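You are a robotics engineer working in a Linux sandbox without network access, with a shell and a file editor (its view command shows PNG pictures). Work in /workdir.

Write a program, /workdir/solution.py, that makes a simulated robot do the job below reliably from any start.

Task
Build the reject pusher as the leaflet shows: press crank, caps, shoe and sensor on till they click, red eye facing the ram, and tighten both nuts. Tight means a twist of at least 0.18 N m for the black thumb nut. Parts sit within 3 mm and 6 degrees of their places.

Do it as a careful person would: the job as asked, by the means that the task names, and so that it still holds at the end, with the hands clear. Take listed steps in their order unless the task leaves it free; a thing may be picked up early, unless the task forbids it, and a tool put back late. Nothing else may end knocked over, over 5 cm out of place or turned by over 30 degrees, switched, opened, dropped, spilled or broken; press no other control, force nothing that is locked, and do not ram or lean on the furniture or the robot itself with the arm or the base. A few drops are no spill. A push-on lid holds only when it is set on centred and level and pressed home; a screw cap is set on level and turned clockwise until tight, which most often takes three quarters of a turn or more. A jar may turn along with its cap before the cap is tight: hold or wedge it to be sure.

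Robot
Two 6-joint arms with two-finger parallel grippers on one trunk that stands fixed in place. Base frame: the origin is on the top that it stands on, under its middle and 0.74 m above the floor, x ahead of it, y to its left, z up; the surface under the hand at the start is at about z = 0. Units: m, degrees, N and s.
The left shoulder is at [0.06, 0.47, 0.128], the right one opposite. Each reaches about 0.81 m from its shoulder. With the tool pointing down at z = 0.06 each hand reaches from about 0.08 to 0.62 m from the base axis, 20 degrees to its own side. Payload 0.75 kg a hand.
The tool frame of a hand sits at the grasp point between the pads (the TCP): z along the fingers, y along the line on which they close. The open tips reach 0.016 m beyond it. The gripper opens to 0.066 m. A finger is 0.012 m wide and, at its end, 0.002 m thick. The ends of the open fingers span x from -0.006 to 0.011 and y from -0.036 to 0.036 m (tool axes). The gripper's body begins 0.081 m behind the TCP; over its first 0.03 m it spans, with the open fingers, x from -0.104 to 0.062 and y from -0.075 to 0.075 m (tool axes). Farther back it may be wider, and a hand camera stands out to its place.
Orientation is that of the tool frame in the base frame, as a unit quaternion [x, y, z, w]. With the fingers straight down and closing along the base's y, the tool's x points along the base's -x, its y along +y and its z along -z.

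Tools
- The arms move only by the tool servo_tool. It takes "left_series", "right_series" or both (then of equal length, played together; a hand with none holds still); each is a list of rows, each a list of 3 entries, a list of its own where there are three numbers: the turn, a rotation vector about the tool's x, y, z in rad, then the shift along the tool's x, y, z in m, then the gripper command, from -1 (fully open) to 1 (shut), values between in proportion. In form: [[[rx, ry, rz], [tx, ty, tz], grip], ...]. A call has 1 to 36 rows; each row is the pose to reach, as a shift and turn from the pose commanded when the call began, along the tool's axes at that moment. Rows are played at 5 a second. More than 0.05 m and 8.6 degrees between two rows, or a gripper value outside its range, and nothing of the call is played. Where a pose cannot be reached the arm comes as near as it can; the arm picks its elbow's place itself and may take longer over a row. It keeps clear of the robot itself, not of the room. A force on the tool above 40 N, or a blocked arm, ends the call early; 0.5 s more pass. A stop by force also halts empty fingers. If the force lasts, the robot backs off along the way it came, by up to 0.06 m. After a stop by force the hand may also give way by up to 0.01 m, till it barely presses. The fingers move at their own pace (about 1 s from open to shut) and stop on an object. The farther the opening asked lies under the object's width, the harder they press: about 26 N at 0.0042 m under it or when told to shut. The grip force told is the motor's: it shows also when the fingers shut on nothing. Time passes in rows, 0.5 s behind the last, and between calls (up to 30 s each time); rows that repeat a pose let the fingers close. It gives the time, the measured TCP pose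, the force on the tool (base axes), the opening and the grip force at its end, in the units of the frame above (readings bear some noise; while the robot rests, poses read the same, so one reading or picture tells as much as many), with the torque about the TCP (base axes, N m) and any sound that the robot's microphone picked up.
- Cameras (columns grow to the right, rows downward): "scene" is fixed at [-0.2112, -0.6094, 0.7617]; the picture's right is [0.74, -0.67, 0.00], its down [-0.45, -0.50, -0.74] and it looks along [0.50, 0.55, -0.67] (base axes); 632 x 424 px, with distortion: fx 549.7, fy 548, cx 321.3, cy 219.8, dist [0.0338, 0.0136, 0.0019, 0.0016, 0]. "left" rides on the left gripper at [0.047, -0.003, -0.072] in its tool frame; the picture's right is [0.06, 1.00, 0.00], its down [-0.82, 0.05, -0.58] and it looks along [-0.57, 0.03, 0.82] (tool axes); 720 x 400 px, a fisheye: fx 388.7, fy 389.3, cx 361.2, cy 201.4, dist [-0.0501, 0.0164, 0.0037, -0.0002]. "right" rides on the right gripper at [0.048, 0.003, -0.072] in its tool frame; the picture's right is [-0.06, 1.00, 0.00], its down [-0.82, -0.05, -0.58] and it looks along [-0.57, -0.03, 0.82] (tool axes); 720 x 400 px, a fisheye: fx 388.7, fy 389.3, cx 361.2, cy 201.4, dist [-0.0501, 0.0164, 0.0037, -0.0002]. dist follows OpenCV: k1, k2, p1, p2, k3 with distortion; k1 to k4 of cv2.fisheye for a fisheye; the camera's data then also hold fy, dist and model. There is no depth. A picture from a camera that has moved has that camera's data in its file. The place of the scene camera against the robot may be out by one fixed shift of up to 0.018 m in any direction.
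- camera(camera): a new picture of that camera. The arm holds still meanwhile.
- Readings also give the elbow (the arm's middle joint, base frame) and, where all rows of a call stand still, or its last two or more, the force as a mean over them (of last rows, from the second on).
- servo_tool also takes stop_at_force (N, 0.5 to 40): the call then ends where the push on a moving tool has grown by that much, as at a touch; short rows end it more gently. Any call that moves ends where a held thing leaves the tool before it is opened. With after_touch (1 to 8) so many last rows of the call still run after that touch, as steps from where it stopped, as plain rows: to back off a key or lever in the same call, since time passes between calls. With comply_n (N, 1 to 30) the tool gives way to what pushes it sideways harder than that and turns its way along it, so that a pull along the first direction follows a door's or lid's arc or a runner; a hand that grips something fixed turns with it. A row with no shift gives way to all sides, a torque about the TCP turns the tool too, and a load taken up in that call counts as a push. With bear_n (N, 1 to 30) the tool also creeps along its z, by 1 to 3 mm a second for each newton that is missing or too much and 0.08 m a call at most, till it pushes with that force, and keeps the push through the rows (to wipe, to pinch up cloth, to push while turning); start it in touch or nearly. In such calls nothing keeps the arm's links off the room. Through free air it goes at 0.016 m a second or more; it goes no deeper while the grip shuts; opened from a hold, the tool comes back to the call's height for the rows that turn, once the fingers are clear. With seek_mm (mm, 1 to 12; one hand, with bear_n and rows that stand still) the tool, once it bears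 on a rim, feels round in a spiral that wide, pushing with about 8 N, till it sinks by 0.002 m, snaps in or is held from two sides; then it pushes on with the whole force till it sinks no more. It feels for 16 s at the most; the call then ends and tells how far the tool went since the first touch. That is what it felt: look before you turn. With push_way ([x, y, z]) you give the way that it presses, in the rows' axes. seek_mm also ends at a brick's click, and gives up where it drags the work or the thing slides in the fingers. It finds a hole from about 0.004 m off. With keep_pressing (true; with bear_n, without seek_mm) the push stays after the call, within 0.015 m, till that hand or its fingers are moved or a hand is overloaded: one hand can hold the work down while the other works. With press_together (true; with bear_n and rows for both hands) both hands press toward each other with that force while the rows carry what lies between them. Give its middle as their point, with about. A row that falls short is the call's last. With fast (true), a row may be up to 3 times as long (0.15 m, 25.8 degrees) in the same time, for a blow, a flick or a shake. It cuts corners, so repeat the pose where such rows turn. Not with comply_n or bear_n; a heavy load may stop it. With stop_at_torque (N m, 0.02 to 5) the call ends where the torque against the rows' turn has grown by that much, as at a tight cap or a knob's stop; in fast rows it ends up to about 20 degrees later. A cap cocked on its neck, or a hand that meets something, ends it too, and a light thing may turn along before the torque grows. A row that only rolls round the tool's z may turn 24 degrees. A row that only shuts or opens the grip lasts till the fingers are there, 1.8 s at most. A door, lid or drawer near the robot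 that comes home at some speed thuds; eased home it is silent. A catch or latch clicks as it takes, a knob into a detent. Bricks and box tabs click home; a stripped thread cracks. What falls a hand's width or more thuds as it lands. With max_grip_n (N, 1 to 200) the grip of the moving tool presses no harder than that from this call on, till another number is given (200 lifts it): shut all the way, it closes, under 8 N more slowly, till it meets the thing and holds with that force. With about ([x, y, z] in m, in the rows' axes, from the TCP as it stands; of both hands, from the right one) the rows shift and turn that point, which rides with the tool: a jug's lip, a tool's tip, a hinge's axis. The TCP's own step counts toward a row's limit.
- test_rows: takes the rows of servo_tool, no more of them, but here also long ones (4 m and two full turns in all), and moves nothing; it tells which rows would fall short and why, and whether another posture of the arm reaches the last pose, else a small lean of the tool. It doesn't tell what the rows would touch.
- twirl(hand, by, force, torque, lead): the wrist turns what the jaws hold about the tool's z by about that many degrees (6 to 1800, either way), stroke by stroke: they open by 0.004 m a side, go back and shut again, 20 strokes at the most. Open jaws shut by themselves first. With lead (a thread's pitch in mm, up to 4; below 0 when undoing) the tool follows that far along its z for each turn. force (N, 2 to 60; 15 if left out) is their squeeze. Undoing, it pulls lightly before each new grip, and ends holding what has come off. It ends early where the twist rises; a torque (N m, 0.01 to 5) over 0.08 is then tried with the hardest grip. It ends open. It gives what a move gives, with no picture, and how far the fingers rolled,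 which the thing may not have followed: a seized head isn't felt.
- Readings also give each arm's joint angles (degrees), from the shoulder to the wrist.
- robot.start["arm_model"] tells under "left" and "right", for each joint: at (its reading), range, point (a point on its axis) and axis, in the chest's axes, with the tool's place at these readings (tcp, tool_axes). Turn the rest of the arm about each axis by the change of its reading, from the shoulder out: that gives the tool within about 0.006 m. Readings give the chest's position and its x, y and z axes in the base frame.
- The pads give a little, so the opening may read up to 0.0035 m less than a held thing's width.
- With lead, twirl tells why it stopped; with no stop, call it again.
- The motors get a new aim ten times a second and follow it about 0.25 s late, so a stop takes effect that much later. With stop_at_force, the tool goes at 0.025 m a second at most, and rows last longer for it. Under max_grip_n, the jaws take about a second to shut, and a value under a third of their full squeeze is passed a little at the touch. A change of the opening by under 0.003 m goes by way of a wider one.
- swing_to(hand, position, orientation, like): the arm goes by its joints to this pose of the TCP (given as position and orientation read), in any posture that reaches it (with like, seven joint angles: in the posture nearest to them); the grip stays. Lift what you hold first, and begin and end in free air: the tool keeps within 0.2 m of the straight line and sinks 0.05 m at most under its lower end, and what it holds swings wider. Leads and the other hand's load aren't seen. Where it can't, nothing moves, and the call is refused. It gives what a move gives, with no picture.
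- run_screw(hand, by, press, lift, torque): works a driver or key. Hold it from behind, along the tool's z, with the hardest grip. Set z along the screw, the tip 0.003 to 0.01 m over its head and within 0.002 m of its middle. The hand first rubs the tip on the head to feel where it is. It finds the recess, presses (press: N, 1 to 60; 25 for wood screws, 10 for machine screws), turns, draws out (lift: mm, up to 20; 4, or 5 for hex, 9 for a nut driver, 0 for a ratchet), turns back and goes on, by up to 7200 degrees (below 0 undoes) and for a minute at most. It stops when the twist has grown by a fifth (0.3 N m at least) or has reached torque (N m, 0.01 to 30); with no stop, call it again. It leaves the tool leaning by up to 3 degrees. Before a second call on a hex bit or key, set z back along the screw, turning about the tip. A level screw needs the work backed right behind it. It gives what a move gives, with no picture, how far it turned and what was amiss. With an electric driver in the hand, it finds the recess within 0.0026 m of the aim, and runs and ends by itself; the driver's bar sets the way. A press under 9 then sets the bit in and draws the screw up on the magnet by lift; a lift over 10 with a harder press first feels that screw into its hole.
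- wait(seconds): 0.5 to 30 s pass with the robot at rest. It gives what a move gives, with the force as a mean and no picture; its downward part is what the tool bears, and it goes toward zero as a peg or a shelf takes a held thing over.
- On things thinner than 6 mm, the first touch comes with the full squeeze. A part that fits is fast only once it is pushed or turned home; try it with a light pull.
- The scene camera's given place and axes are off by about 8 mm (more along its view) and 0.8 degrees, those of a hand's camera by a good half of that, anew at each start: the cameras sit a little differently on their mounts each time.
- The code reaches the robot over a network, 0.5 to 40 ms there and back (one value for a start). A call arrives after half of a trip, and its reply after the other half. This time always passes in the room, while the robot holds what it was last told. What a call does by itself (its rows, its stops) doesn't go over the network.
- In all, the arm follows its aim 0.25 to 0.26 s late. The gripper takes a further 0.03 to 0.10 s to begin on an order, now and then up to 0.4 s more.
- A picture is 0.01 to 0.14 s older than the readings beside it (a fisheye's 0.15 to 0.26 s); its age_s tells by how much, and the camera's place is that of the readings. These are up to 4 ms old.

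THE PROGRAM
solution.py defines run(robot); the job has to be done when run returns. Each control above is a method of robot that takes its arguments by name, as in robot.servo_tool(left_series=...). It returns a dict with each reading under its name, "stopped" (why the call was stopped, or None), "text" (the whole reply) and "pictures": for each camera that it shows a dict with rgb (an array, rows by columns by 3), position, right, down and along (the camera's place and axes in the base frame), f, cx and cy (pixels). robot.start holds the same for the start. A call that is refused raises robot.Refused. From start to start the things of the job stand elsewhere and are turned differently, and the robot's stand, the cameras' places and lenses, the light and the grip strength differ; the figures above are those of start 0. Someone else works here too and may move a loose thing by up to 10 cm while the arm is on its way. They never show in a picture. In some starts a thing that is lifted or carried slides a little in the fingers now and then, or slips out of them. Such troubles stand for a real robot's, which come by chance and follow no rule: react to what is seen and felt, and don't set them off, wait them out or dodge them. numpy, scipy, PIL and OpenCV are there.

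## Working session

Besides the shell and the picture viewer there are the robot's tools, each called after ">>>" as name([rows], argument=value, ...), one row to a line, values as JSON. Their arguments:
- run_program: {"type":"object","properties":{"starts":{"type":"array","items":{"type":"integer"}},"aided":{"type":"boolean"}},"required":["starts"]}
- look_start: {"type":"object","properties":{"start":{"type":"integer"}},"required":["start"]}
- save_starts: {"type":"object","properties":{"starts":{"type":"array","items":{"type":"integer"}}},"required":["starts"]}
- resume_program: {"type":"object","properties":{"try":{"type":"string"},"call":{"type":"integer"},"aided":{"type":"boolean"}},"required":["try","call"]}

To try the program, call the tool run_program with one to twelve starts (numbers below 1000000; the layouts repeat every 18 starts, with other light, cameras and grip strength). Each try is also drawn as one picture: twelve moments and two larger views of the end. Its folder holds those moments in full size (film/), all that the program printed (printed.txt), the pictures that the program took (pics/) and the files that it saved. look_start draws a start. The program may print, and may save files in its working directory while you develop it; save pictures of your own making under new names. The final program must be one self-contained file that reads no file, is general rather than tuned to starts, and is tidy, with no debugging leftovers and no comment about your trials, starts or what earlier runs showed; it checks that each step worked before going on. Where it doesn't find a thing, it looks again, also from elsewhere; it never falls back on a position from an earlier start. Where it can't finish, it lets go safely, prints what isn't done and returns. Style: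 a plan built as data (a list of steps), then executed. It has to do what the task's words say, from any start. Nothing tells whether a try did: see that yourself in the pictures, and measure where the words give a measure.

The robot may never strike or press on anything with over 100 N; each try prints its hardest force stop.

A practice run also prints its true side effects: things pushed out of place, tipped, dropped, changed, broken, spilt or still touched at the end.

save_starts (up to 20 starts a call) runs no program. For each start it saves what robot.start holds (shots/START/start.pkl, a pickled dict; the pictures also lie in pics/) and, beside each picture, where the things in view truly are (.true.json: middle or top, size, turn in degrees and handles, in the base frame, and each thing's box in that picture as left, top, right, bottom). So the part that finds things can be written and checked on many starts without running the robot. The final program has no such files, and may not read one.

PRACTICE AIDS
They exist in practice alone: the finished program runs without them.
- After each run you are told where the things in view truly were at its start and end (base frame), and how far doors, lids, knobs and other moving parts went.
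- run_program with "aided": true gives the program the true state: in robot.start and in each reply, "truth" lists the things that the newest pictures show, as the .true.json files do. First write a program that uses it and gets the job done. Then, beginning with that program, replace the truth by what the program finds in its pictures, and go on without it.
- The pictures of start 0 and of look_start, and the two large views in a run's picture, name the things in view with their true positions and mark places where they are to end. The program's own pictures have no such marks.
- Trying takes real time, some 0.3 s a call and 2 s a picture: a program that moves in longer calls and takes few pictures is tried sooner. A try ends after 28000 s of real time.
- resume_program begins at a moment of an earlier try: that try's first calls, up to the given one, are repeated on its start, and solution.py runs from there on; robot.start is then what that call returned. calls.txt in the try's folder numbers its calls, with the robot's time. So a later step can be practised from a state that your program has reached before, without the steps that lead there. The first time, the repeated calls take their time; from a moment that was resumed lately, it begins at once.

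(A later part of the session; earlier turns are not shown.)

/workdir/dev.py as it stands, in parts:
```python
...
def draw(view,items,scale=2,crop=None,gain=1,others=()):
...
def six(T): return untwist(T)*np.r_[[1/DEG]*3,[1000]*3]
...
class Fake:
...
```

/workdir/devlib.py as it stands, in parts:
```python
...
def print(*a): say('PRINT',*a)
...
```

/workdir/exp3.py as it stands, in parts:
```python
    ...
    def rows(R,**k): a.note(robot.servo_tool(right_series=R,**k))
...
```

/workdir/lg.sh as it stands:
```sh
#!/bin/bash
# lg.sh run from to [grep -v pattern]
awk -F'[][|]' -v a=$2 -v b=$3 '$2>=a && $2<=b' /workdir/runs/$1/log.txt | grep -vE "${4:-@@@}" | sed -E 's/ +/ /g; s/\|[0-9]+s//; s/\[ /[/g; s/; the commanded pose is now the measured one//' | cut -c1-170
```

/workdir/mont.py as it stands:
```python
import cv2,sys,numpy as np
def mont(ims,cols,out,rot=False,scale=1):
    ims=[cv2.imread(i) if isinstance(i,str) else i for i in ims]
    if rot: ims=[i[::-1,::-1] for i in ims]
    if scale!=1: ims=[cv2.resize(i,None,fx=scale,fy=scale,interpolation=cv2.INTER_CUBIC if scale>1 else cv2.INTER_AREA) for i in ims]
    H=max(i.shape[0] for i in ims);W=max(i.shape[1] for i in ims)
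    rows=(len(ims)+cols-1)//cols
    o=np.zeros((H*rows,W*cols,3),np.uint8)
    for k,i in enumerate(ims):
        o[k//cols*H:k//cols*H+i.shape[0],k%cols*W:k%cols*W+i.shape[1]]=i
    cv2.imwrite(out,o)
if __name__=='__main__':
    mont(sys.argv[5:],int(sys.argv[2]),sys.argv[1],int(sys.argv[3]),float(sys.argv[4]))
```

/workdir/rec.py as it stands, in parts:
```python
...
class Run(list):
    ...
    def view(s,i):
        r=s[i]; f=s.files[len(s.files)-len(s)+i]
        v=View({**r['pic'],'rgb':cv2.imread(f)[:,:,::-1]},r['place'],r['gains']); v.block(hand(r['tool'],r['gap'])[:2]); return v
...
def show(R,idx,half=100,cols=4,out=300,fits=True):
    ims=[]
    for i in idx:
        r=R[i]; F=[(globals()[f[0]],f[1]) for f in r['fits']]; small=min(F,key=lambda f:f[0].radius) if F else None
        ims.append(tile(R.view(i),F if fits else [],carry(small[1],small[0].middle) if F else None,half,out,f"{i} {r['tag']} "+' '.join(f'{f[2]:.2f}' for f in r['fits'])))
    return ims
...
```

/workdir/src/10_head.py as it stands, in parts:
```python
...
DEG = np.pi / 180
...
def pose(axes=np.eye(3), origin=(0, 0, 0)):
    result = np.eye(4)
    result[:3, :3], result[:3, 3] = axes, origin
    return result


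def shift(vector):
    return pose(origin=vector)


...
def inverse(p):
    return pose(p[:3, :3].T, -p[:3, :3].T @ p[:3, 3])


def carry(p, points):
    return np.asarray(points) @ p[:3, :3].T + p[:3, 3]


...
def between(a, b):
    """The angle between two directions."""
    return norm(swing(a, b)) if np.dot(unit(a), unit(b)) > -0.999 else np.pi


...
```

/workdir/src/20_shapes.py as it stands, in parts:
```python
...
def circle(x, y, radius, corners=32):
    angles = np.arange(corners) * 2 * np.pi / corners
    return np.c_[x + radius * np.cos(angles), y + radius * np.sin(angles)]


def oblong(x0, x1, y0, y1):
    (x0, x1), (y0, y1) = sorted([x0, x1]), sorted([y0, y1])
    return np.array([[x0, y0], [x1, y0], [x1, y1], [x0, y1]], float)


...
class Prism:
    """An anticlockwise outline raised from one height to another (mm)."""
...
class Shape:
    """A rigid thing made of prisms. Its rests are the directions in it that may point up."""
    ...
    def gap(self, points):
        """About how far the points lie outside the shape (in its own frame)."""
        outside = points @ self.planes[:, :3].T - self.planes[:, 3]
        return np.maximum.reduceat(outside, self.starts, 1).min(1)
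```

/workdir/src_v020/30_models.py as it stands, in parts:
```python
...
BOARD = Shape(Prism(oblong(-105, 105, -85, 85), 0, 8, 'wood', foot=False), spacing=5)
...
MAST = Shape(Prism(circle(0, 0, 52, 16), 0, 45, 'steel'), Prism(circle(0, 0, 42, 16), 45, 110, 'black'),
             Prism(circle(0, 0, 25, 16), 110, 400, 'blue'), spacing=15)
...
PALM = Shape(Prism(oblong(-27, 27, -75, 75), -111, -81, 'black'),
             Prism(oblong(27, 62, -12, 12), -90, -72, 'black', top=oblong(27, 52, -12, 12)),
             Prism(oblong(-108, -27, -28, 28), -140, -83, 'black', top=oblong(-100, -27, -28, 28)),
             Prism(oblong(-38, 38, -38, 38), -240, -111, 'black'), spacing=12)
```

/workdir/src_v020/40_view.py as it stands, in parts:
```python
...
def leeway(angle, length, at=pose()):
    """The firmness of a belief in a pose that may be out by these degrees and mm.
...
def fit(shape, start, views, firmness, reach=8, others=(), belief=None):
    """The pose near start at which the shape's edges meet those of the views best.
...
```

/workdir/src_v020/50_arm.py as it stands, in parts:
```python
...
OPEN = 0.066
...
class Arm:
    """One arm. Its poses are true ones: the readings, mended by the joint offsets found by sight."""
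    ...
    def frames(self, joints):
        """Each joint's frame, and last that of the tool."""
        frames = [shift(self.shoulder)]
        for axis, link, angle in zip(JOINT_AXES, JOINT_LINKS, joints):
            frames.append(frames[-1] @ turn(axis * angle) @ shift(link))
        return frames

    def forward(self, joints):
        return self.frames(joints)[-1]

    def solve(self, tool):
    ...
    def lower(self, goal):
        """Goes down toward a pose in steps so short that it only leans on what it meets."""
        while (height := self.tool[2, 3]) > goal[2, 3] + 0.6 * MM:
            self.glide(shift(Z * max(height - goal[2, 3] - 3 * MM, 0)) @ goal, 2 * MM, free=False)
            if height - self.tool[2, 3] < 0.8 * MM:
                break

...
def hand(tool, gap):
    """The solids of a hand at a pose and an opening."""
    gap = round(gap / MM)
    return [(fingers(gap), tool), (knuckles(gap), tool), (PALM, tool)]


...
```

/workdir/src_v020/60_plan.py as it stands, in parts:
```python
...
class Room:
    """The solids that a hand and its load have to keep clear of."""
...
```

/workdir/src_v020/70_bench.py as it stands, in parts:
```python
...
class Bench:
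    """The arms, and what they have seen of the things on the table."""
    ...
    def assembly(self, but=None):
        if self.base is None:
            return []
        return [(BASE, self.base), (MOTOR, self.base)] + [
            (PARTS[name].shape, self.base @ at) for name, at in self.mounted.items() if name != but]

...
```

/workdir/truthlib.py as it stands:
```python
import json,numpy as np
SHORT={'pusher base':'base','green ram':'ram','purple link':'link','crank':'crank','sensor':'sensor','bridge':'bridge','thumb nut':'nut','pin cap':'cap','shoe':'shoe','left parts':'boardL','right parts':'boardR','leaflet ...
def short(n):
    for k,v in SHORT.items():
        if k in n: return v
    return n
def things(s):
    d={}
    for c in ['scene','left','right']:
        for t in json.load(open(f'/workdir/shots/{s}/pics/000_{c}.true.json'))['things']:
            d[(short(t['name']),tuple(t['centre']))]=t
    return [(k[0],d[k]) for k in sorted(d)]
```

>>> run_program(starts=[1])

```text
start 1: the program ran to its end; ended at 7 s after 421 calls; force stops 0; side effects: none; picture: runs/021_start1/film.png
truly, at the start (base frame, m): pusher base with its motor middle [0.226, -0.003, 0.034], turned -87.0 degrees; green ram middle [0.118, 0.27, 0.023], turned 128.0 degrees; purple link middle [0.277, 0.243, 0.019], turned -98.0 degrees; white bridge middle [0.352, 0.022, 0.005], turned 143.0 degrees; pink crank disc middle [0.364, 0.269, 0.014], turned -120.0 degrees; yellow pin cap middle [0.175, -0.19, 0.015], turned 40.0 degrees; yellow pin cap middle [0.267, -0.414, 0.007], turned 20.0 degrees; black thumb nut middle [0.317, -0.414, 0.012], turned 5.0 degrees; black thumb nut middle [0.371, -0.215, 0.008], turned 83.0 degrees; pink pusher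 shoe middle [0.188, -0.367, 0.018], turned 134.0 degrees; blue sensor middle [0.229, 0.341, 0.024], turned -61.0 degrees; left parts board of the reject pusher middle [0.243, 0.295, 0.008], turned -98.0 degrees; leaflet middle [0.539, -0.084, 0.133], turned -97.0 degrees; right parts board of the reject pusher middle [0.252, -0.29, 0.004], turned -94.0 degrees
truly, at the end (base frame, m): pusher base with its motor middle [0.226, -0.003, 0.034], turned -87.0 degrees; green ram middle [0.118, 0.27, 0.023], turned 128.0 degrees; purple link middle [0.277, 0.243, 0.019], turned -98.0 degrees; white bridge middle [0.352, 0.022, 0.005], turned 143.0 degrees; pink crank disc middle [0.364, 0.269, 0.014], turned -120.0 degrees; yellow pin cap middle [0.175, -0.19, 0.015], turned 40.0 degrees; yellow pin cap middle [0.267, -0.414, 0.007], turned 20.0 degrees; black thumb nut middle [0.317, -0.414, 0.012], turned 5.0 degrees; black thumb nut middle [0.371, -0.215, 0.008], turned 83.0 degrees; pink pusher shoe middle [0.188, -0.367, 0.018], turned 134.0 degrees; blue sensor middle [0.229, 0.341, 0.024], turned -61.0 degrees; right parts board of the reject pusher middle [0.252, -0.29, 0.004], turned -94.0 degrees; left parts board of the reject pusher middle [0.243, 0.295, 0.008], turned -98.0 degrees; leaflet middle [0.539, -0.084, 0.133], turned -97.0 degrees
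{'stopped': None, 'text': 'every row is in reach', 'every row is in reach': '', 'pictures': {}}
```

```bash
cd /workdir && python - <<'E'
from dev import *
O=pickle.load(open(glob.glob('runs/021_*/rows.pkl')[0],'rb'))
C=Counter(re.sub(r'-?\d+\.?\d*','N',t) for q,t in O)
for t,n in C.most_common(12): print(n,t[:330].replace('\n',' / '))
E
```

```text
331 every row is in reach
49 right hand would fall short: row N (row N: the arm would meet the robot's body; short by N m and N degrees; no clear posture reaches the last pose from here)
26 right hand would fall short: row N (row N: joint N at its end (N is at the shoulder); short by N m and N degrees; another posture of the arm reaches the last pose)
11 right hand would fall short: row N (row N: the arm would meet the robot's body; short by N m and N degrees; no clear posture reaches the last pose from here; it does with the tool turned by [N, N, N] degrees about the base axes)
2 right hand would fall short: row N (row N: joint N at its end (N is at the shoulder); short by N m and N degrees; no clear posture reaches the last pose from here)
1 right hand would fall short: row N (row N: the arm would meet the robot's body; short by N m and N degrees; another posture of the arm reaches the last pose)
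```

```bash
cd /workdir && python - <<'E'
from dev import *
O=pickle.load(open(glob.glob('runs/021_*/rows.pkl')[0],'rb'))
a=Arm(Fake(pickle.load(open('shots/1/start.pkl','rb'))),'right')
rows=[]
for q,t in O:
    if 'joint' in t: continue
    T=a.forward(q); F=a.frames(q)
    feats=[]
    for sh,at in hand(T,OPEN):
        p=carry(at,sh.points); feats.append(norm(p[:,:2]-a.shoulder[:2],axis=1).min())
    p=carry(T,PALM.points); near=PALM.points[norm(p[:,:2]-a.shoulder[:2],axis=1).argmin()]
    rows.append(['body' in t,*np.array(feats)*1000,norm(F[3][:2,3]-a.shoulder[:2])*1000,*q/DEG,*near*1000,carry(T,near)[2]*1000,T[2,3]*1000])
R=np.array(rows); m=R[:,1:4].min(1); np.set_printoptions(precision=0)
bad=R[R[:,0]>0]; print(bad[np.argsort(-bad[:,1:4].min(1))][:16])
print(np.histogram(m[R[:,0]==0],np.arange(20,200,10))[0],np.histogram(m[R[:,0]>0],np.arange(20,200,10))[0])
q=np.array([5.6,-6.7,147,26,62,34])*DEG;T=a.forward(q); print([norm(carry(at,sh.points)[:,:2]-a.shoulder[:2],axis=1).min() for sh,at in hand(T,OPEN)],T[:3,3]*1000)
E
./lg.sh 020_start1 645 700 | cut -c1-250; grep "out of reach" runs/020_start1/log.txt
```

```text
[[   1.  118.  115.  126.  236.   21.    2.  144.   27.   68.    8.   27.  -69.  -81.   91.   23.]
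 [   1.  112.  105.  102.  177.   28.  -19.  152.   17.   54.   24.   27.  -75.  -88.  114.   33.]
 [   1.   99.  101.  115.  236.   77.  -10.  140.    8.   81.   46.   27.  -69.  -81.  173.   72.]
 [   1.   98.  118.  115.  233.   27.  -11.  141.   -8.   87.    8.   52.    6.  -72.  170.   84.]
 [   1.   94.   94.  102.  227.    0.  -12.  142.    5.   79. -111.  -20.   75.  -81.  173.   66.]
 [   1.   91.   89.  102.  218.   44.   -2.  148.  -19.   67.  155.  -27.  -69.  -81.  107.   21.]
 [   1.  130.  108.   87.  170.   56.   -7.  158.   55.   60.   43.  -27.  -75. -104.   96.   36.]
 [   1.   87.   85.   87.  199.    2.  -16.  148.  -24.   77.  -26.   27.   75.  -88.  153.   70.]
 [   1.   93.   92.   84.  188.   13.  -21.  148.  -24.   74.  -62.   -7.   75.  -81.  156.   75.]
 [   1.  121.  104.   83.  155.   26.  -17.  159.  -47.   52.   -9.   27.   75. -104.  101.   35.]
 [   1.   86.   85.   82.  188.   54.  -16.  151.   -6.   62.   93.   20.  -75.  -81.  127.   30.]
 [   1.   82.   81.   87.  211.   69.  -16.  144.   15.   83. -113.  -20.   75.  -81.  186.   81.]
 [   1.   82.   80.   85.  177.   80.  -16.  154.   12.   64.   12.   60.  -12.  -86.  129.   28.]
 [   1.   90.  110.   77.  231.   22.    2.  145.  -10.   76. -156. -100.   22.  -83.  158.   31.]
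 [   1.  112.   98.   77.  136.    8.  -29.  159.   14.   53.  -41.   60.   12.  -86.  113.   32.]
 [   1.   83.   76.   77.  155.    6.  -25.  155.  -23.   68.    1.   60.   12.  -86.  145.   52.]]
[ 0  0  2  1  1  6  7 23 21 33 32 28 20 19 20 26 16] [ 3  6 10  7  9 10  7  3  1  1  0  0  0  0  0  0  0]
[np.float64(0.11807182469818275), np.float64(0.11592396582523666), np.float64(0.1090793883308874)] [ 205. -378.   29.]
[651|p134] identify SHOE 0.80 marks 0.50 tilt 0 yaw 134 [192.7 -366.3 18.6] foot 8.6 3
[651|p134] pick right w52 open66 lean30 cost0.0 q [5.6 -6.7 147.2 26.2 62. 34.1] -> seat [69.9 33.1 77.8 -11.4 96.8 -21.2]
[653|p135] refit SHOE 0.84 n227 [-0. 0. -0.1 0.7 0. 0.1]
[662|p136] refit SHOE 0.77 n227 [0. 0. 0. -0.1 -0. 0. ]
[663|p136] ~ right hand out of reach, approached as far as the arm can: row 2 (row 2: the arm would meet the robot's body; short by 0.015 m and 0.0 degrees)
[663|p136] PRINT shoe: the right arm fell short
[669|p136] END cpu 105
[663|1155s|p136]   ~ right hand out of reach, approached as far as the arm can: row 2 (row 2: the arm would meet the robot's body; short by 0.015 m and 0.0 degrees)
```

```bash
cd /workdir && python - <<'E'
from dev import *
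O=pickle.load(open(glob.glob('runs/021_*/rows.pkl')[0],'rb'))
O.append((np.array([5.6,-6.7,147.2,26.2,62,34])*DEG,'body'))
a=Arm(Fake(pickle.load(open('shots/1/start.pkl','rb'))),'right')
P=[(np.vstack([carry(at,sh.points) for sh,at in hand(a.forward(q),OPEN)])-a.shoulder*[1,1,0])*1000 for q,t in O if 'joint' not in t]
bad=np.array(['body' in t for q,t in O if 'joint' not in t]); Q=np.array([q/DEG for q,t in O if 'joint' not in t])
best=[]
for hx,hy,h,r,h2 in product((90,100,110,120,130),(90,100,110,120),(10,20,30,40,50),(60,70,80,90,100),(100,130,160,200)):
    hit=np.array([np.any((np.abs(p[:,0])<hx)&(np.abs(p[:,1])<hy)&(p[:,2]<h)|(np.hypot(p[:,0],p[:,1])<r)&(p[:,2]<h2)) for p in P])
    best.append(((bad&~hit).sum()*3+(hit&~bad).sum(),(bad&~hit).sum(),(hit&~bad).sum(),hx,hy,h,r,h2,np.flatnonzero(bad&~hit)))
best.sort(key=lambda b:b[0])
for b in best[:6]: print(*b)
print(Q[best[0][-1]])
E
grep cal runs/020_start1/log.txt; python - <<'E'
import cv2,glob
im=cv2.imread(sorted(glob.glob('/workdir/runs/020_start1/film/*'))[-1]); print(im.shape)
import sys; sys.path.insert(0,'/workdir')
from rec import *
R=Run('020_start1'); b=Bench(Fake(pickle.load(open('/workdir/shots/1/start.pkl','rb'))))
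mont([draw(R.view(i),b.stand,1,gain=1.6) for i in (132,133,134,135)],2,'/workdir/v/a.png')
E
```

```text
10 1 7 130 90 30 100 100 [337]
11 1 8 130 100 30 100 100 [337]
11 1 8 130 110 30 100 100 [337]
12 2 6 110 90 20 100 100 [ 70 337]
12 2 6 110 90 30 100 100 [ 70 337]
12 2 6 110 100 20 100 100 [ 70 337]
[[ 58.82 -23.13 143.84  10.84  94.02  42.76]]
[53|85s|p23] cal [ 0.  -0.3  0.1  0.4 -0.5  2.4] [-0.5 -0.4  0.2  1.5 -1.7 -1.2] [-86.2 230.6  -0.8]
[71|145s|p31] cal [ 0.3  0.  -0.1  0.2 -0.6  2.9] [-0.3 -0.5  0.2  1.3 -1.6 -0.8] [-86.5 231.   -1.3]
(400, 640, 3)
```

View /workdir/v/a.png

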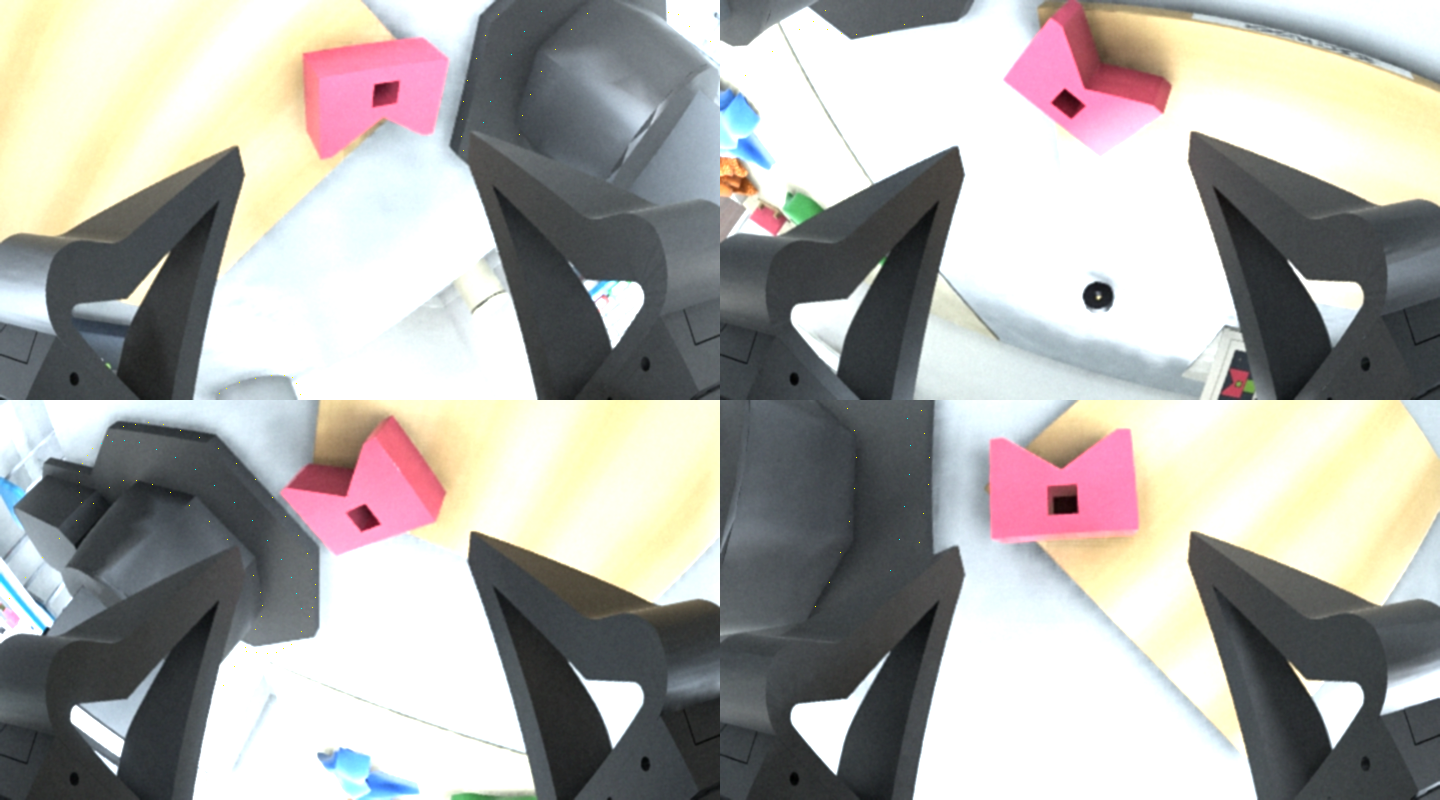

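```bash
cd /workdir && python - <<'E'
from dev import *
O=pickle.load(open(glob.glob('runs/021_*/rows.pkl')[0],'rb'))
O.append((np.array([5.6,-6.7,147.2,26.2,62,34])*DEG,'body'))
a=Arm(Fake(pickle.load(open('shots/1/start.pkl','rb'))),'right')
O.append((a.solve(shift(.013*Z)@a.forward(O[-1][0])),'body'))
P=[(np.vstack([carry(at,sh.points) for sh,at in hand(a.forward(q),OPEN)])-a.shoulder*[1,1,0])*1000 for q,t in O if 'joint' not in t]
P=[p[np.hypot(p[:,0],p[:,1])<170] for p in P]
bad=np.array(['body' in t for q,t in O if 'joint' not in t]); Q=np.array([q/DEG for q,t in O if 'joint' not in t])
best=[]
for f,d,h,r,h2 in product((102,108,114,120),(120,125,130,135,140,150),(20,25,30,40),(70,80,90,100),(100,120,140)):
    hit=np.array([np.any((np.abs(p[:,:2]).max(1)<f)&(np.abs(p[:,:2]).sum(1)<d*1.414)&(p[:,2]<h)|(np.hypot(p[:,0],p[:,1])<r)&(p[:,2]<h2)) for p in P])
    best.append(((bad&~hit).sum()*3+(hit&~bad).sum(),(bad&~hit).sum(),(hit&~bad).sum(),f,d,h,r,h2,np.flatnonzero(bad&~hit)))
best.sort(key=lambda b:b[0])
for b in best[:8]: print(*b)
tip={}
for f in sorted(glob.glob('runs/0[12][7890]_*/log.pkl')):
    s=int(re.findall(r'start(\d+)',f)[0])%18
    for i,r in enumerate(pickle.load(open(f,'rb'))):
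        if isinstance(r,dict) and 'ident' in r:
            n,at,sc=r['fits'][-1][:3] if r['fits'][-1][3] is None else r['fits'][0][:3]
            if between(at[:3,2],Z)>6*DEG: print(f,i,n,round(sc,2),round(between(at[:3,2],Z)/DEG),at[:3,3]*1000)
E
cat idt.py
```

```text
11 0 11 114 135 30 100 120 []
11 0 11 114 140 30 100 120 []
11 0 11 114 150 30 100 120 []
12 0 12 114 130 40 100 120 []
12 2 6 114 135 30 100 100 [ 70 337]
12 0 12 114 135 40 100 120 []
12 2 6 114 140 30 100 100 [ 70 337]
12 0 12 114 140 40 100 120 []
runs/017_start0/log.pkl 126 NUT 0.15 123 [253.28   8.46  31.33]
runs/017_start0/log.pkl 161 NUT 0.24 65 [253.56 -39.06   0.85]
runs/017_start0/log.pkl 196 NUT 0.2 29 [259.1   16.64   0.65]
runs/017_start0/log.pkl 231 NUT 0.22 90 [259.36 -54.74  16.48]
runs/017_start10/log.pkl 44 CRANK 0.66 180 [438.74 372.63  13.42]
runs/017_start10/log.pkl 79 CRANK 0.68 180 [438.47 372.42  13.26]
runs/017_start10/log.pkl 114 CRANK 0.64 180 [438.27 372.37  13.22]
runs/017_start10/log.pkl 149 CRANK 0.67 180 [438.67 372.31  13.39]
runs/017_start10/log.pkl 184 CRANK 0.66 180 [438.41 372.02  13.27]
runs/017_start11/log.pkl 43 CRANK 0.72 180 [457.43 324.15  10.93]
runs/017_start11/log.pkl 78 CRANK 0.72 180 [397.73 260.84  11.77]
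runs/017_start11/log.pkl 113 CRANK 0.75 180 [397.82 261.21  11.96]
runs/017_start11/log.pkl 148 CRANK 0.76 180 [398.18 261.28  12.14]
runs/017_start11/log.pkl 183 CRANK 0.76 180 [398.15 261.35  12.15]
runs/020_start1/log.pkl 90 NUT 0.86 90 [ 321.71 -405.97   13.03]
runs/020_start1/log.pkl 97 NUT 0.75 90 [ 410.74 -388.59   12.84]
runs/020_start15/log.pkl 54 RAM 0.78 77 [167.04 154.98  12.95]
runs/020_start16/log.pkl 74 BRIDGE 1.04 26 [ 179.43 -228.69    7.23]
runs/020_start16/log.pkl 159 SHOE 0.85 13 [ 355.47 -367.74    8.04]
runs/020_start5/log.pkl 52 RAM 0.75 6 [309.84 434.86   6.61]
runs/020_start5/log.pkl 101 CAP 0.63 88 [ 403.76 -133.58    7.46]
runs/020_start6/log.pkl 34 SENSOR 0.8 90 [371.86 226.32  10.29]
runs/020_start6/log.pkl 41 SENSOR 0.84 90 [436.35 299.07  10.52]
runs/020_start6/log.pkl 67 RAM 0.84 7 [382.13 400.37   6.07]
runs/020_start9/log.pkl 63 BRIDGE 0.73 8 [ 179.4  -337.38    8.  ]
runs/020_start9/log.pkl 117 CAP 0.78 98 [ 261.9  -341.43   11.33]
runs/020_start9/log.pkl 120 CAP 0.76 98 [ 261.71 -341.7    11.14]
runs/020_start9/log.pkl 127 CAP 0.68 89 [95.68 85.05  7.93]
runs/020_start9/log.pkl 134 CAP 0.71 89 [98.86 85.44  8.12]
runs/020_start9/log.pkl 141 CAP 0.64 90 [99.79 85.42  8.34]
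runs/020_start9/log.pkl 148 SHOE 0.86 9 [ 150.91 -208.18    5.23]
# re-run identify on recorded close-ups and compare with the truth
from rec import *
from truthlib import short
def truth_of(R,idx,name,mid):
    T=[t for i in idx for t in (R[i]['truth'] or []) if short(t['name'])==name.lower()]
    return min(T,key=lambda t:norm(t['centre']-mid)) if T else None
def redo(R,i):
    n,foot,idx,others,yaw=R[i]['ident']; V=[R.view(k) for k in idx]; sh=globals()[n]
    f=identify(sh,foot,V,30,solids(others),yaw); mid=carry(f.at,sh.middle)
    return sh,n,V,f,mid,truth_of(R,idx,n,mid)
if __name__=='__main__':
  ims=[]
  for d in sorted(sum([glob.glob('runs/'+p) for p in sys.argv[1].split(',')],[])):
    R=Run(d[5:]); seen=set()
    for i,r in enumerate(R):
        if 'ident' in r and (len(sys.argv)<3 or r['ident'][0] in sys.argv[2]):
            key=(r['ident'][0],*np.round(r['ident'][1][:2]/.02))
            if key in seen: continue
            seen.add(key); t0=time.time(); sh,n,V,f,mid,t=redo(R,i)
            print(d[5:],i,n,f'{f.score:.2f} m{marked(sh,f.at,V):.2f} tilt {between(f.at[:3,2],Z)/DEG:.0f}/{t and t["tilt"]} yaw {heading(f.at[:3,0])/DEG:.1f}/{t and t["yaw"]}',t and (mid-t['centre'])*1000,f'{time.time()-t0:.1f}s')
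            ims+=[tile(v,[(sh,f.at)],mid,int(min(200,30+sh.radius*2600)),200,f'{d[14:]} {i}') for v in V]
  mont(ims,6,'v/a.png')
```

```bash
cd /workdir && ./lg.sh 020_start5 530 580 'refit' | cut -c1-200; python - <<'E'
from dev import *
M=pickle.load(open('runs/020_start5/mot.pkl','rb')); st=pickle.load(open(sorted(glob.glob('runs/020_start5/state_*'))[-1],'rb'))
b=Bench(Fake(pickle.load(open('shots/5/start.pkl','rb'))))
FA=Shape(Prism(oblong(-25,25,-40,40),-130,25,'black'),spacing=12)
for m in M:
    if 560<=m['call']<=577:
        a=b.arms[m['side']=='right']; q=m['q']+st['arms'][m['side']=='right']['offsets']; F=a.frames(q); r=Room([(MAST,pose())])
        print(m['call'],m['who'][-3:],(q/DEG).round(),(F[-1][:3,3]*1000).round(),'wrist',(F[3][:3,3]*1000).round(),round(r.gap(PALM,F[-1])*1000),round(r.gap(FA,F[4])*1000),m['F'])
E
```

```text
[530|p97] lowered; left [0.7 -0.4 1.5] F [6.8, -5.5, 14.6]
[535|p98] SEAT link 0.7 score 0.68 [-0.2 0.1 -0. 0.2 0.4 0.7] clicked False
[535|p98] STEP crank cap cpu 79 rss 220 04:51:24
[542|p101] identify CAP 0.63 marks 0.50 tilt 88 yaw 8 [401.5 -139.7 7.7] foot -1.5 3
[542|p101] pick right w18 open38 lean53 cost0.0 q [34.4 19.9 114.9 54.2 26.9 100.8] -> [100. 40. 0.] [66.6 38.2 91. 62.8 63.2 -120.4]
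[562|p104] held [0.3 3.3 -0.3 -3. 0.2 6.9] gap 0.0164 31.3
[566|p105] ~ the right wrist leant on something, up to 6 N
[567|p105] ~ the right wrist leant on something, up to 7 N
[568|p105] ~ the right wrist leant on something, up to 7 N
[569|p105] ~ the right wrist leant on something, up to 8 N
[570|p105] ~ the right wrist leant on something, up to 17 N
[571|p105] ~ the right wrist leant on something, up to 17 N
[572|p105] ~ the right wrist leant on something, up to 14 N
[573|p105] ~ the right wrist leant on something, up to 14 N
[573|p105] lower from [-0.7 1.1 10.5]
[574|p105] ~ the right wrist leant on something, up to 16 N
[574|p105] lowered; left [-1.3 -0.7 9.8] F [-7.2, -4.4, 7.4]
[575|p105] ~ the right wrist leant on something, up to 11 N
[576|p105] ~ the right wrist leant on something, up to 5 N
[577|p105] PRINT crank cap: the right arm has no free way
560 ['pick_up', 'set_fingers', 'safe'] [ 35.  20. 115.  54.  27. 101.] [ 398. -148.   16.] wrist [ 366. -259.  179.] 20 20 [-5.8, -5.6, 4.5]
561 ['glide', 'follow', 'safe'] [ 35.  17. 114.  48.  29. 108.] [ 398. -148.   41.] wrist [ 365. -259.  204.] 20 20 [-0.2, 1.3, -9.6]
564 ['go', 'follow', 'safe'] [  65.   36.   92.   63.   66. -120.] [110.  27.  36.] wrist [253. -52. 150.] 20 20 [1.5, 3.3, 5.4]
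566 ['glide', 'follow', 'safe'] [  65.   38.   91.   64.   67. -121.] [113.  28.  25.] wrist [259. -50. 137.] 20 20 [-8.5, -14.4, 5.6]
567 ['glide', 'follow', 'safe'] [  65.   38.   91.   64.   67. -121.] [114.  30.  25.] wrist [260. -49. 136.] 20 20 [-8.8, -14.2, 8.9]
568 ['glide', 'follow', 'safe'] [  65.   38.   91.   64.   67. -121.] [114.  31.  25.] wrist [259. -49. 136.] 20 20 [-6.6, -9.5, 6.5]
569 ['glide', 'follow', 'safe'] [  65.   39.   91.   64.   67. -122.] [114.  31.  26.] wrist [260. -49. 136.] 20 20 [-9.1, -13.9, 6.8]
570 ['glide', 'follow', 'safe'] [  65.   39.   91.   65.   67. -122.] [114.  32.  26.] wrist [260. -49. 136.] 20 20 [3.4, 11.6, 7.0]
571 ['glide', 'follow', 'safe'] [  65.   39.   91.   65.   67. -121.] [114.  32.  26.] wrist [260. -49. 136.] 20 20 [-1.6, 5.9, 7.1]
572 ['glide', 'follow', 'safe'] [  65.   39.   91.   65.   67. -122.] [114.  32.  26.] wrist [260. -49. 136.] 20 20 [-4.5, -1.8, 8.0]
573 ['glide', 'follow', 'safe'] [  65.   39.   91.   65.   67. -122.] [114.  33.  26.] wrist [260. -49. 136.] 20 20 [-1.0, 8.1, 9.1]
574 ['glide', 'follow', 'safe'] [  65.   39.   91.   64.   67. -121.] [114.  31.  26.] wrist [260. -49. 136.] 20 20 [-7.2, -4.4, 7.4]
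575 ['let_go', 'set_fingers', 'safe'] [  65.   39.   90.   64.   68. -121.] [114.  31.  26.] wrist [260. -48. 136.] 20 20 [-2.1, -4.0, 0.6]
576 ['glide', 'follow', 'safe'] [  61.   37.   90.   61.   71. -120.] [144.  15.  41.] wrist [290. -63. 152.] 20 20 [-1.2, -0.8, -8.6]
577 ['set_down', 'set_fingers', 'safe'] [  61.   37.   90.   61.   71. -120.] [144.  16.  42.] wrist [290. -63. 153.] 20 20 [-2.6, -1.1, -7.5]
```

```bash
cd /workdir && python - <<'E'
from rec import *
M=pickle.load(open('runs/020_start5/mot.pkl','rb')); st=pickle.load(open('runs/020_start5/state_535.pkl','rb'))
b=Bench(Fake(pickle.load(open('shots/5/start.pkl','rb')))); b.base=st['base']; b.mounted=st['mounted']
for m in M:
    if m['call'] in(564,566,571):
        a=b.arms[1]; q=m['q']+st['arms'][1]['offsets']; T=a.forward(q); P=carry(T,PALM.points)
        for sh,at in b.assembly()+[(BOARD,x) for x in st['boards']]:
            g=sh.gap(carry(inverse(at),P)); k=g.argmin()
            if g[k]<.035: print(m['call'],sh.paint,round(g[k]*1000,1),PALM.points[k]*1000,P[k]*1000)
R=Run('020_start5'); mont(show(R,[102,103,104,105],90,4,330),4,'v/a.png')
E
./lg.sh 020_start5 542 566 | cut -c1-200
```

```text
564 plate 21.5 [ 59.5 -12.  -85.5] [206.45 -14.02  35.76]
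564 green 29.2 [  27.    -68.75 -111.  ] [236.86  34.95  75.81]
564 white 19.0 [  38.    -38.   -128.59] [239.66  -1.99  77.57]
564 black 32.8 [  38.   -38.  -175.5] [273.3  -20.49 104.52]
564 black 16.1 [  38.    -38.   -140.32] [248.07  -6.62  84.3 ]
564 purple 27.8 [  38.    -38.   -128.59] [239.66  -1.99  77.57]
566 plate 13.7 [ 62.  -6. -90.] [211.51 -20.25  23.7 ]
566 green 23.1 [  38.    -38.   -140.32] [252.41  -5.04  70.9 ]
566 white 14.3 [  38.    -38.   -140.32] [252.41  -5.04  70.9 ]
566 black 23.7 [  38.    -38.   -187.23] [286.67 -23.42  97.15]
566 black 10.9 [  38.    -38.   -163.77] [269.54 -14.23  84.02]
566 purple 23.7 [  38.    -38.   -128.59] [243.85  -0.44  64.33]
571 plate 12.9 [ 62.  -6. -90.] [211.92 -16.99  23.78]
571 green 22.5 [  20.25  -75.   -111.  ] [242.04  46.32  68.84]
571 white 16.4 [  38.  -19. -111.] [222.43  -7.33  55.12]
571 black 23.3 [  38.    -38.   -187.23] [287.42 -21.9   96.78]
571 black 12.9 [  38.    -38.   -163.77] [270.34 -12.36  83.85]
571 purple 23.1 [  38.    -38.   -128.59] [244.72   1.97  64.45]
[542|p101] identify CAP 0.63 marks 0.50 tilt 88 yaw 8 [401.5 -139.7 7.7] foot -1.5 3
[542|p101] pick right w18 open38 lean53 cost0.0 q [34.4 19.9 114.9 54.2 26.9 100.8] -> [100. 40. 0.] [66.6 38.2 91. 62.8 63.2 -120.4]
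[545|p102] refit CAP 0.72 n95 [-0.1 -0. -0. 0. 0.5 -0.5]
[555|p103] refit CAP 0.59 n95 [0.1 0. 0. 0. -0.1 -0.2]
[562|p104] refit CAP 0.62 n39 [0.4 -3.4 -0. -5.6 -0. -1.8]
[562|p104] held [0.3 3.3 -0.3 -3. 0.2 6.9] gap 0.0164 31.3
[565|p105] refit CAP 0.72 n39 [1. -0.6 0. -2.1 0.3 -0.7]
[566|p105] ~ the right wrist leant on something, up to 6 N
```

View /workdir/v/a.png

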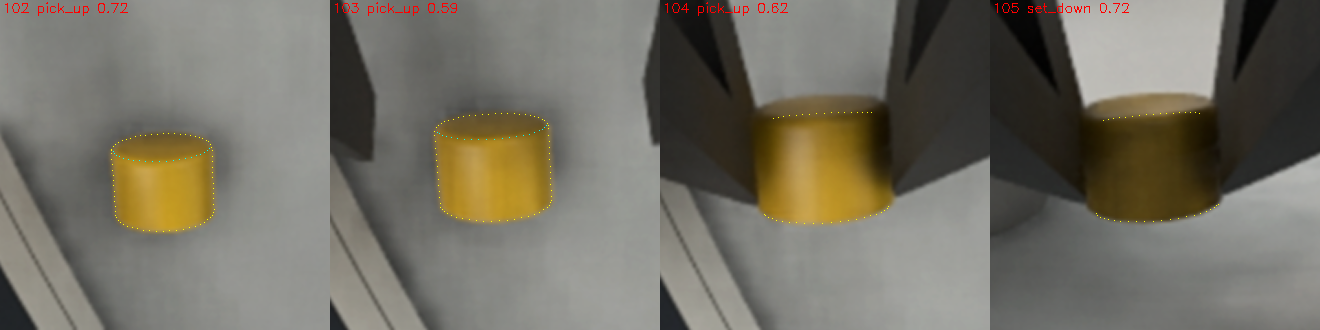

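```bash
cd /workdir && cat > held.py <<'E'
# in-hand pose by sight against the truth (both as changes since the pick)
from rec import *
from truthlib import short
for d in sorted(sum([glob.glob('runs/'+p) for p in sys.argv[1].split(',')],[])):
    R=pickle.load(open(d+'/log.pkl','rb')); ref=None
    for i,r in enumerate(R):
        if r['tag'] in('pick_up','put_on','set_down') and r['fits'] and r['truth']:
            n,at,sc,start=r['fits'][0][:4]; sh=globals()[n]; P=carry(at,sh.points); mid=(P.min(0)+P.max(0))/2
            T=[t for t in r['truth'] if short(t['name'])==n.lower()]
            if not T: continue
            t=min(T,key=lambda t:norm(t['centre']-mid)); e=(mid-t['centre'])*1000; jump=six(inverse(start)@at)
            if r['tag']=='pick_up' and R[i-1]['tag']=='inspect': ref=e
            if norm(jump[3:])>1.8 or norm(jump[:2])>2: print(d[5:],i,r['tag'],n,f'{sc:.2f} jump',jump.round(1),'err',(e-ref).round(1),'tilt',round(between(at[:3,2],Z)/DEG),t['tilt'])
E
python held.py '017*,020*'
```

```text
017_start0 56 pick_up RAM 0.72 jump [-0.1  0.1 -0.1  1.  -0.   1.7] err [-0.5 -0.3  1.8] tilt 0 0
020_start1 36 pick_up SENSOR 0.55 jump [-0.9 -1.3 -0.9  2.2 -0.3 -2.6] err [ 0.8 -1.6 -2.6] tilt 2 0
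020_start1 37 pick_up SENSOR 0.53 jump [ 0.9 -1.1  1.1 -0.4  0.6  2.1] err [ 0.7 -0.4 -0.7] tilt 2 0
020_start1 38 put_on SENSOR 0.76 jump [-0.3  3.2 -0.1 -2.  -0.5  0.8] err [1.4 0.8 0.5] tilt 3 2
020_start1 106 put_on LINK 0.79 jump [-0.1 -2.4 -0.   0.5 -0.1  1.9] err [1.3 0.9 0.6] tilt 2 2
020_start1 113 pick_up CAP 0.69 jump [-2.3 -1.5  8.1  0.   0.1 -0.6] err [-0.4 -0.1 -0.6] tilt 1 0
020_start1 126 pick_up CAP 0.81 jump [-1.3  1.4  0.2 -0.7  0.3 -2. ] err [0. 0. 0.] tilt 2 0
020_start1 128 pick_up CAP 0.87 jump [ 0.3  0.2 -8.   0.4 -1.1  1.4] err [-0.4  0.5  0.7] tilt 1 3
020_start1 129 put_on CAP 0.83 jump [-4.1 -0.5 -8.   0.1 -0.3 -0.4] err [-1.1  0.8 -0.3] tilt 4 0
020_start15 39 put_on SENSOR 0.92 jump [-1.7 -0.1 -0.6 -0.1  0.5  1.8] err [ 2.6  3.  -0.5] tilt 2 2
020_start15 55 pick_up RAM 0.67 jump [ 0.4 -1.1  0.6  1.4  0.1 -3.5] err [0. 0. 0.] tilt 78 77
020_start16 35 pick_up SENSOR 0.72 jump [ 0.5  0.1 -0.6 -0.   0.1 -1.9] err [0. 0. 0.] tilt 1 0
020_start16 36 pick_up SENSOR 0.81 jump [ 1.1  1.9  1.7 -0.9  0.3  0.9] err [ 0.3 -0.1  0.9] tilt 3 0
020_start16 37 pick_up SENSOR 0.84 jump [-0.9 -2.3 -0.7  0.8 -0.4  0.3] err [0.5 0.2 0.7] tilt 1 1
020_start16 87 pick_up NUT 0.77 jump [ 0.1 -0.8  0.9 -0.1  0.5  2. ] err [0. 0. 0.] tilt 1 0
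020_start16 122 put_on LINK 0.80 jump [-0.2 -5.1 -0.   0.2  0.   0.6] err [-2.6  0.4  0.4] tilt 5 5
020_start16 126 put_on LINK 0.75 jump [-0.8 -3.7 -0.1  0.5 -0.1  0.3] err [-2.4  0.1 -0.2] tilt 4 5
020_start16 129 put_on LINK 0.80 jump [ 0.6 -3.2  0.1 -0.6  0.  -0. ] err [-1.6  0.5 -0.2] tilt 4 3
020_start16 132 put_on LINK 0.82 jump [-0.6 -1.9 -0.1  0.2 -0.1  0.2] err [-1.4 -0.2  0.1] tilt 3 2
020_start16 144 pick_up CAP 0.71 jump [-0.3 -0.6 -9.2  0.2  1.  -2.7] err [0. 0. 0.] tilt 1 0
020_start16 153 pick_up CAP 0.83 jump [-0.3 -0.6 -0.9  0.4 -0.3 -2.3] err [0. 0. 0.] tilt 1 0
020_start16 155 pick_up CAP 0.68 jump [-0.6 -0.1 -8.  -0.4 -0.   1.8] err [0.  0.9 2.6] tilt 1 0
020_start5 44 pick_up CRANK 0.80 jump [-0.  -0.   0.9  1.3 -1.6  0.2] err [0. 0. 0.] tilt 0 0
020_start5 104 pick_up CAP 0.62 jump [ 0.4 -3.4 -0.  -5.6 -0.  -1.8] err [ 1.   2.2 -6.8] tilt 92 86
020_start5 105 set_down CAP 0.72 jump [ 1.  -0.6  0.  -2.1  0.3 -0.7] err [-10.8   1.3  -1. ] tilt 2 4
020_start5 109 pick_up CAP 0.79 jump [ 0.6  0.5 -7.9  0.  -0.  -2.3] err [0. 0. 0.] tilt 1 0
020_start5 110 pick_up CAP 0.79 jump [-0.6 -0.5  7.4 -0.1 -0.4  1.8] err [0.3 0.2 1.8] tilt 2 0
020_start6 44 pick_up SENSOR 0.84 jump [-0.  -2.  -1.   0.8  0.2  1.1] err [-0.8 -0.  -0.1] tilt 91 90
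020_start6 118 pick_up CAP 0.85 jump [ 0.4  1.2 -7.6 -0.6  1.2 -3.2] err [0. 0. 0.] tilt 1 0
020_start9 35 pick_up SENSOR 0.71 jump [-8.9 -3.  -1.2  1.3 -5.3 -2.1] err [0. 0. 0.] tilt 9 0
020_start9 36 pick_up SENSOR 0.45 jump [-2.9 -1.3 -1.   0.9 -3.   2.6] err [-1.8  0.3  2.9] tilt 13 0
020_start9 37 pick_up SENSOR 0.72 jump [ 0.5 -0.5 -1.  -0.1  1.8 -3.1] err [ 0.2  0.9 -1.4] tilt 12 6
020_start9 54 pick_up RAM 0.70 jump [-0.9 -1.8 -0.3 -0.  -0.5  1. ] err [-0.5  0.6  0.6] tilt 3 4
020_start9 122 pick_up CAP 0.68 jump [-0.6 -2.5 -0.5  0.5 -0.1  0.1] err [ 0.  -0.2  0.2] tilt 100 98
020_start9 128 pick_up CAP 0.80 jump [ 0.2 -0.   0.   0.  -1.1 -1.5] err [0. 0. 0.] tilt 89 88
```

```bash
cd /workdir && cat > dims.py <<'E'
from rec import *
from scipy.optimize import minimize
def sets(name):
    for d in sorted(glob.glob('runs/020*'))+['runs/017_start0']:
        R=Run(d[5:])
        for i,r in enumerate(R):
            if 'ident' in r and r['ident'][0]==name and r['fits'][0][2]>.55: yield [R.view(k) for k in r['ident'][2]],r['fits'][0][1]
def cap(r,h,b): return Shape(Prism(circle(0,0,r,48),0,h-.6,'yellow',holes=(circle(0,0,4.1,24),),crown=False),Prism(circle(0,0,r,48),h-1,h,'yellow',bevel=b,foot=False),spacing=1)
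def sensor(a,b,h,e): return Shape(Prism(oblong(-a,a,-b,b),0,h,'blue',bevel=e),spacing=1)
def nut(r,lo,hi,e): return Shape(Prism(circle(0,0,r,12),lo,hi,'black',holes=(circle(0,0,3.1,12),),bevel=e),Prism(circle(0,0,7.3,12),0,lo,'steel',holes=(circle(0,0,3.1,12),),crown=False),spacing=1)
for name,f,x in(('CAP',cap,[9,13,.7]),('SENSOR',sensor,[10,7,31.8,1]),('NUT',nut,[13,5.1,15.2,0])):
    S=list(sets(name)); x=np.array(x,float)
    def sc(x): sh=f(*x); return np.mean([fit(sh,at,V,leeway(.5,3),4).score for V,at in S])
    s=s0=sc(x)
    for st in(.4,.2,.2,.1,.1):
        for k in range(len(x)):
            for d in(st,-st):
                y=x+d*np.eye(len(x))[k]; t=sc(y)
                if t>s: x,s=y,t; break
    print(name,len(S),round(s0,3),round(s,3),x)
E
python dims.py; python - <<'E'
from truthlib import *
print({n:t['size'] for n,t in things(0)})
E
python rec.py 020_start9 '[34,35,36,37,38,39]' 110 3 400
```

```text
CAP 13 0.653 0.737 [ 8.8 12.8  0.9]
SENSOR 9 0.708 0.71 [10.  7. 32.  1.]
NUT 16 0.828 0.839 [12.9  5.1 15.2 -0.1]
{'base': [0.28, 0.12, 0.068], 'boardL': [0.21, 0.17, 0.015], 'boardR': [0.21, 0.17, 0.008], 'bridge': [0.03, 0.09, 0.01], 'cap': [0.018, 0.018, 0.013], 'crank': [0.06, 0.06, 0.028], 'leaflet': [0.42, 0.193, 0.265], 'link': [0.1, 0.018, 0.008], 'nut': [0.026, 0.026, 0.015], 'ram': [0.134, 0.024, 0.036], 'sensor': [0.02, 0.014, 0.032], 'shoe': [0.038, 0.052, 0.02]}
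```

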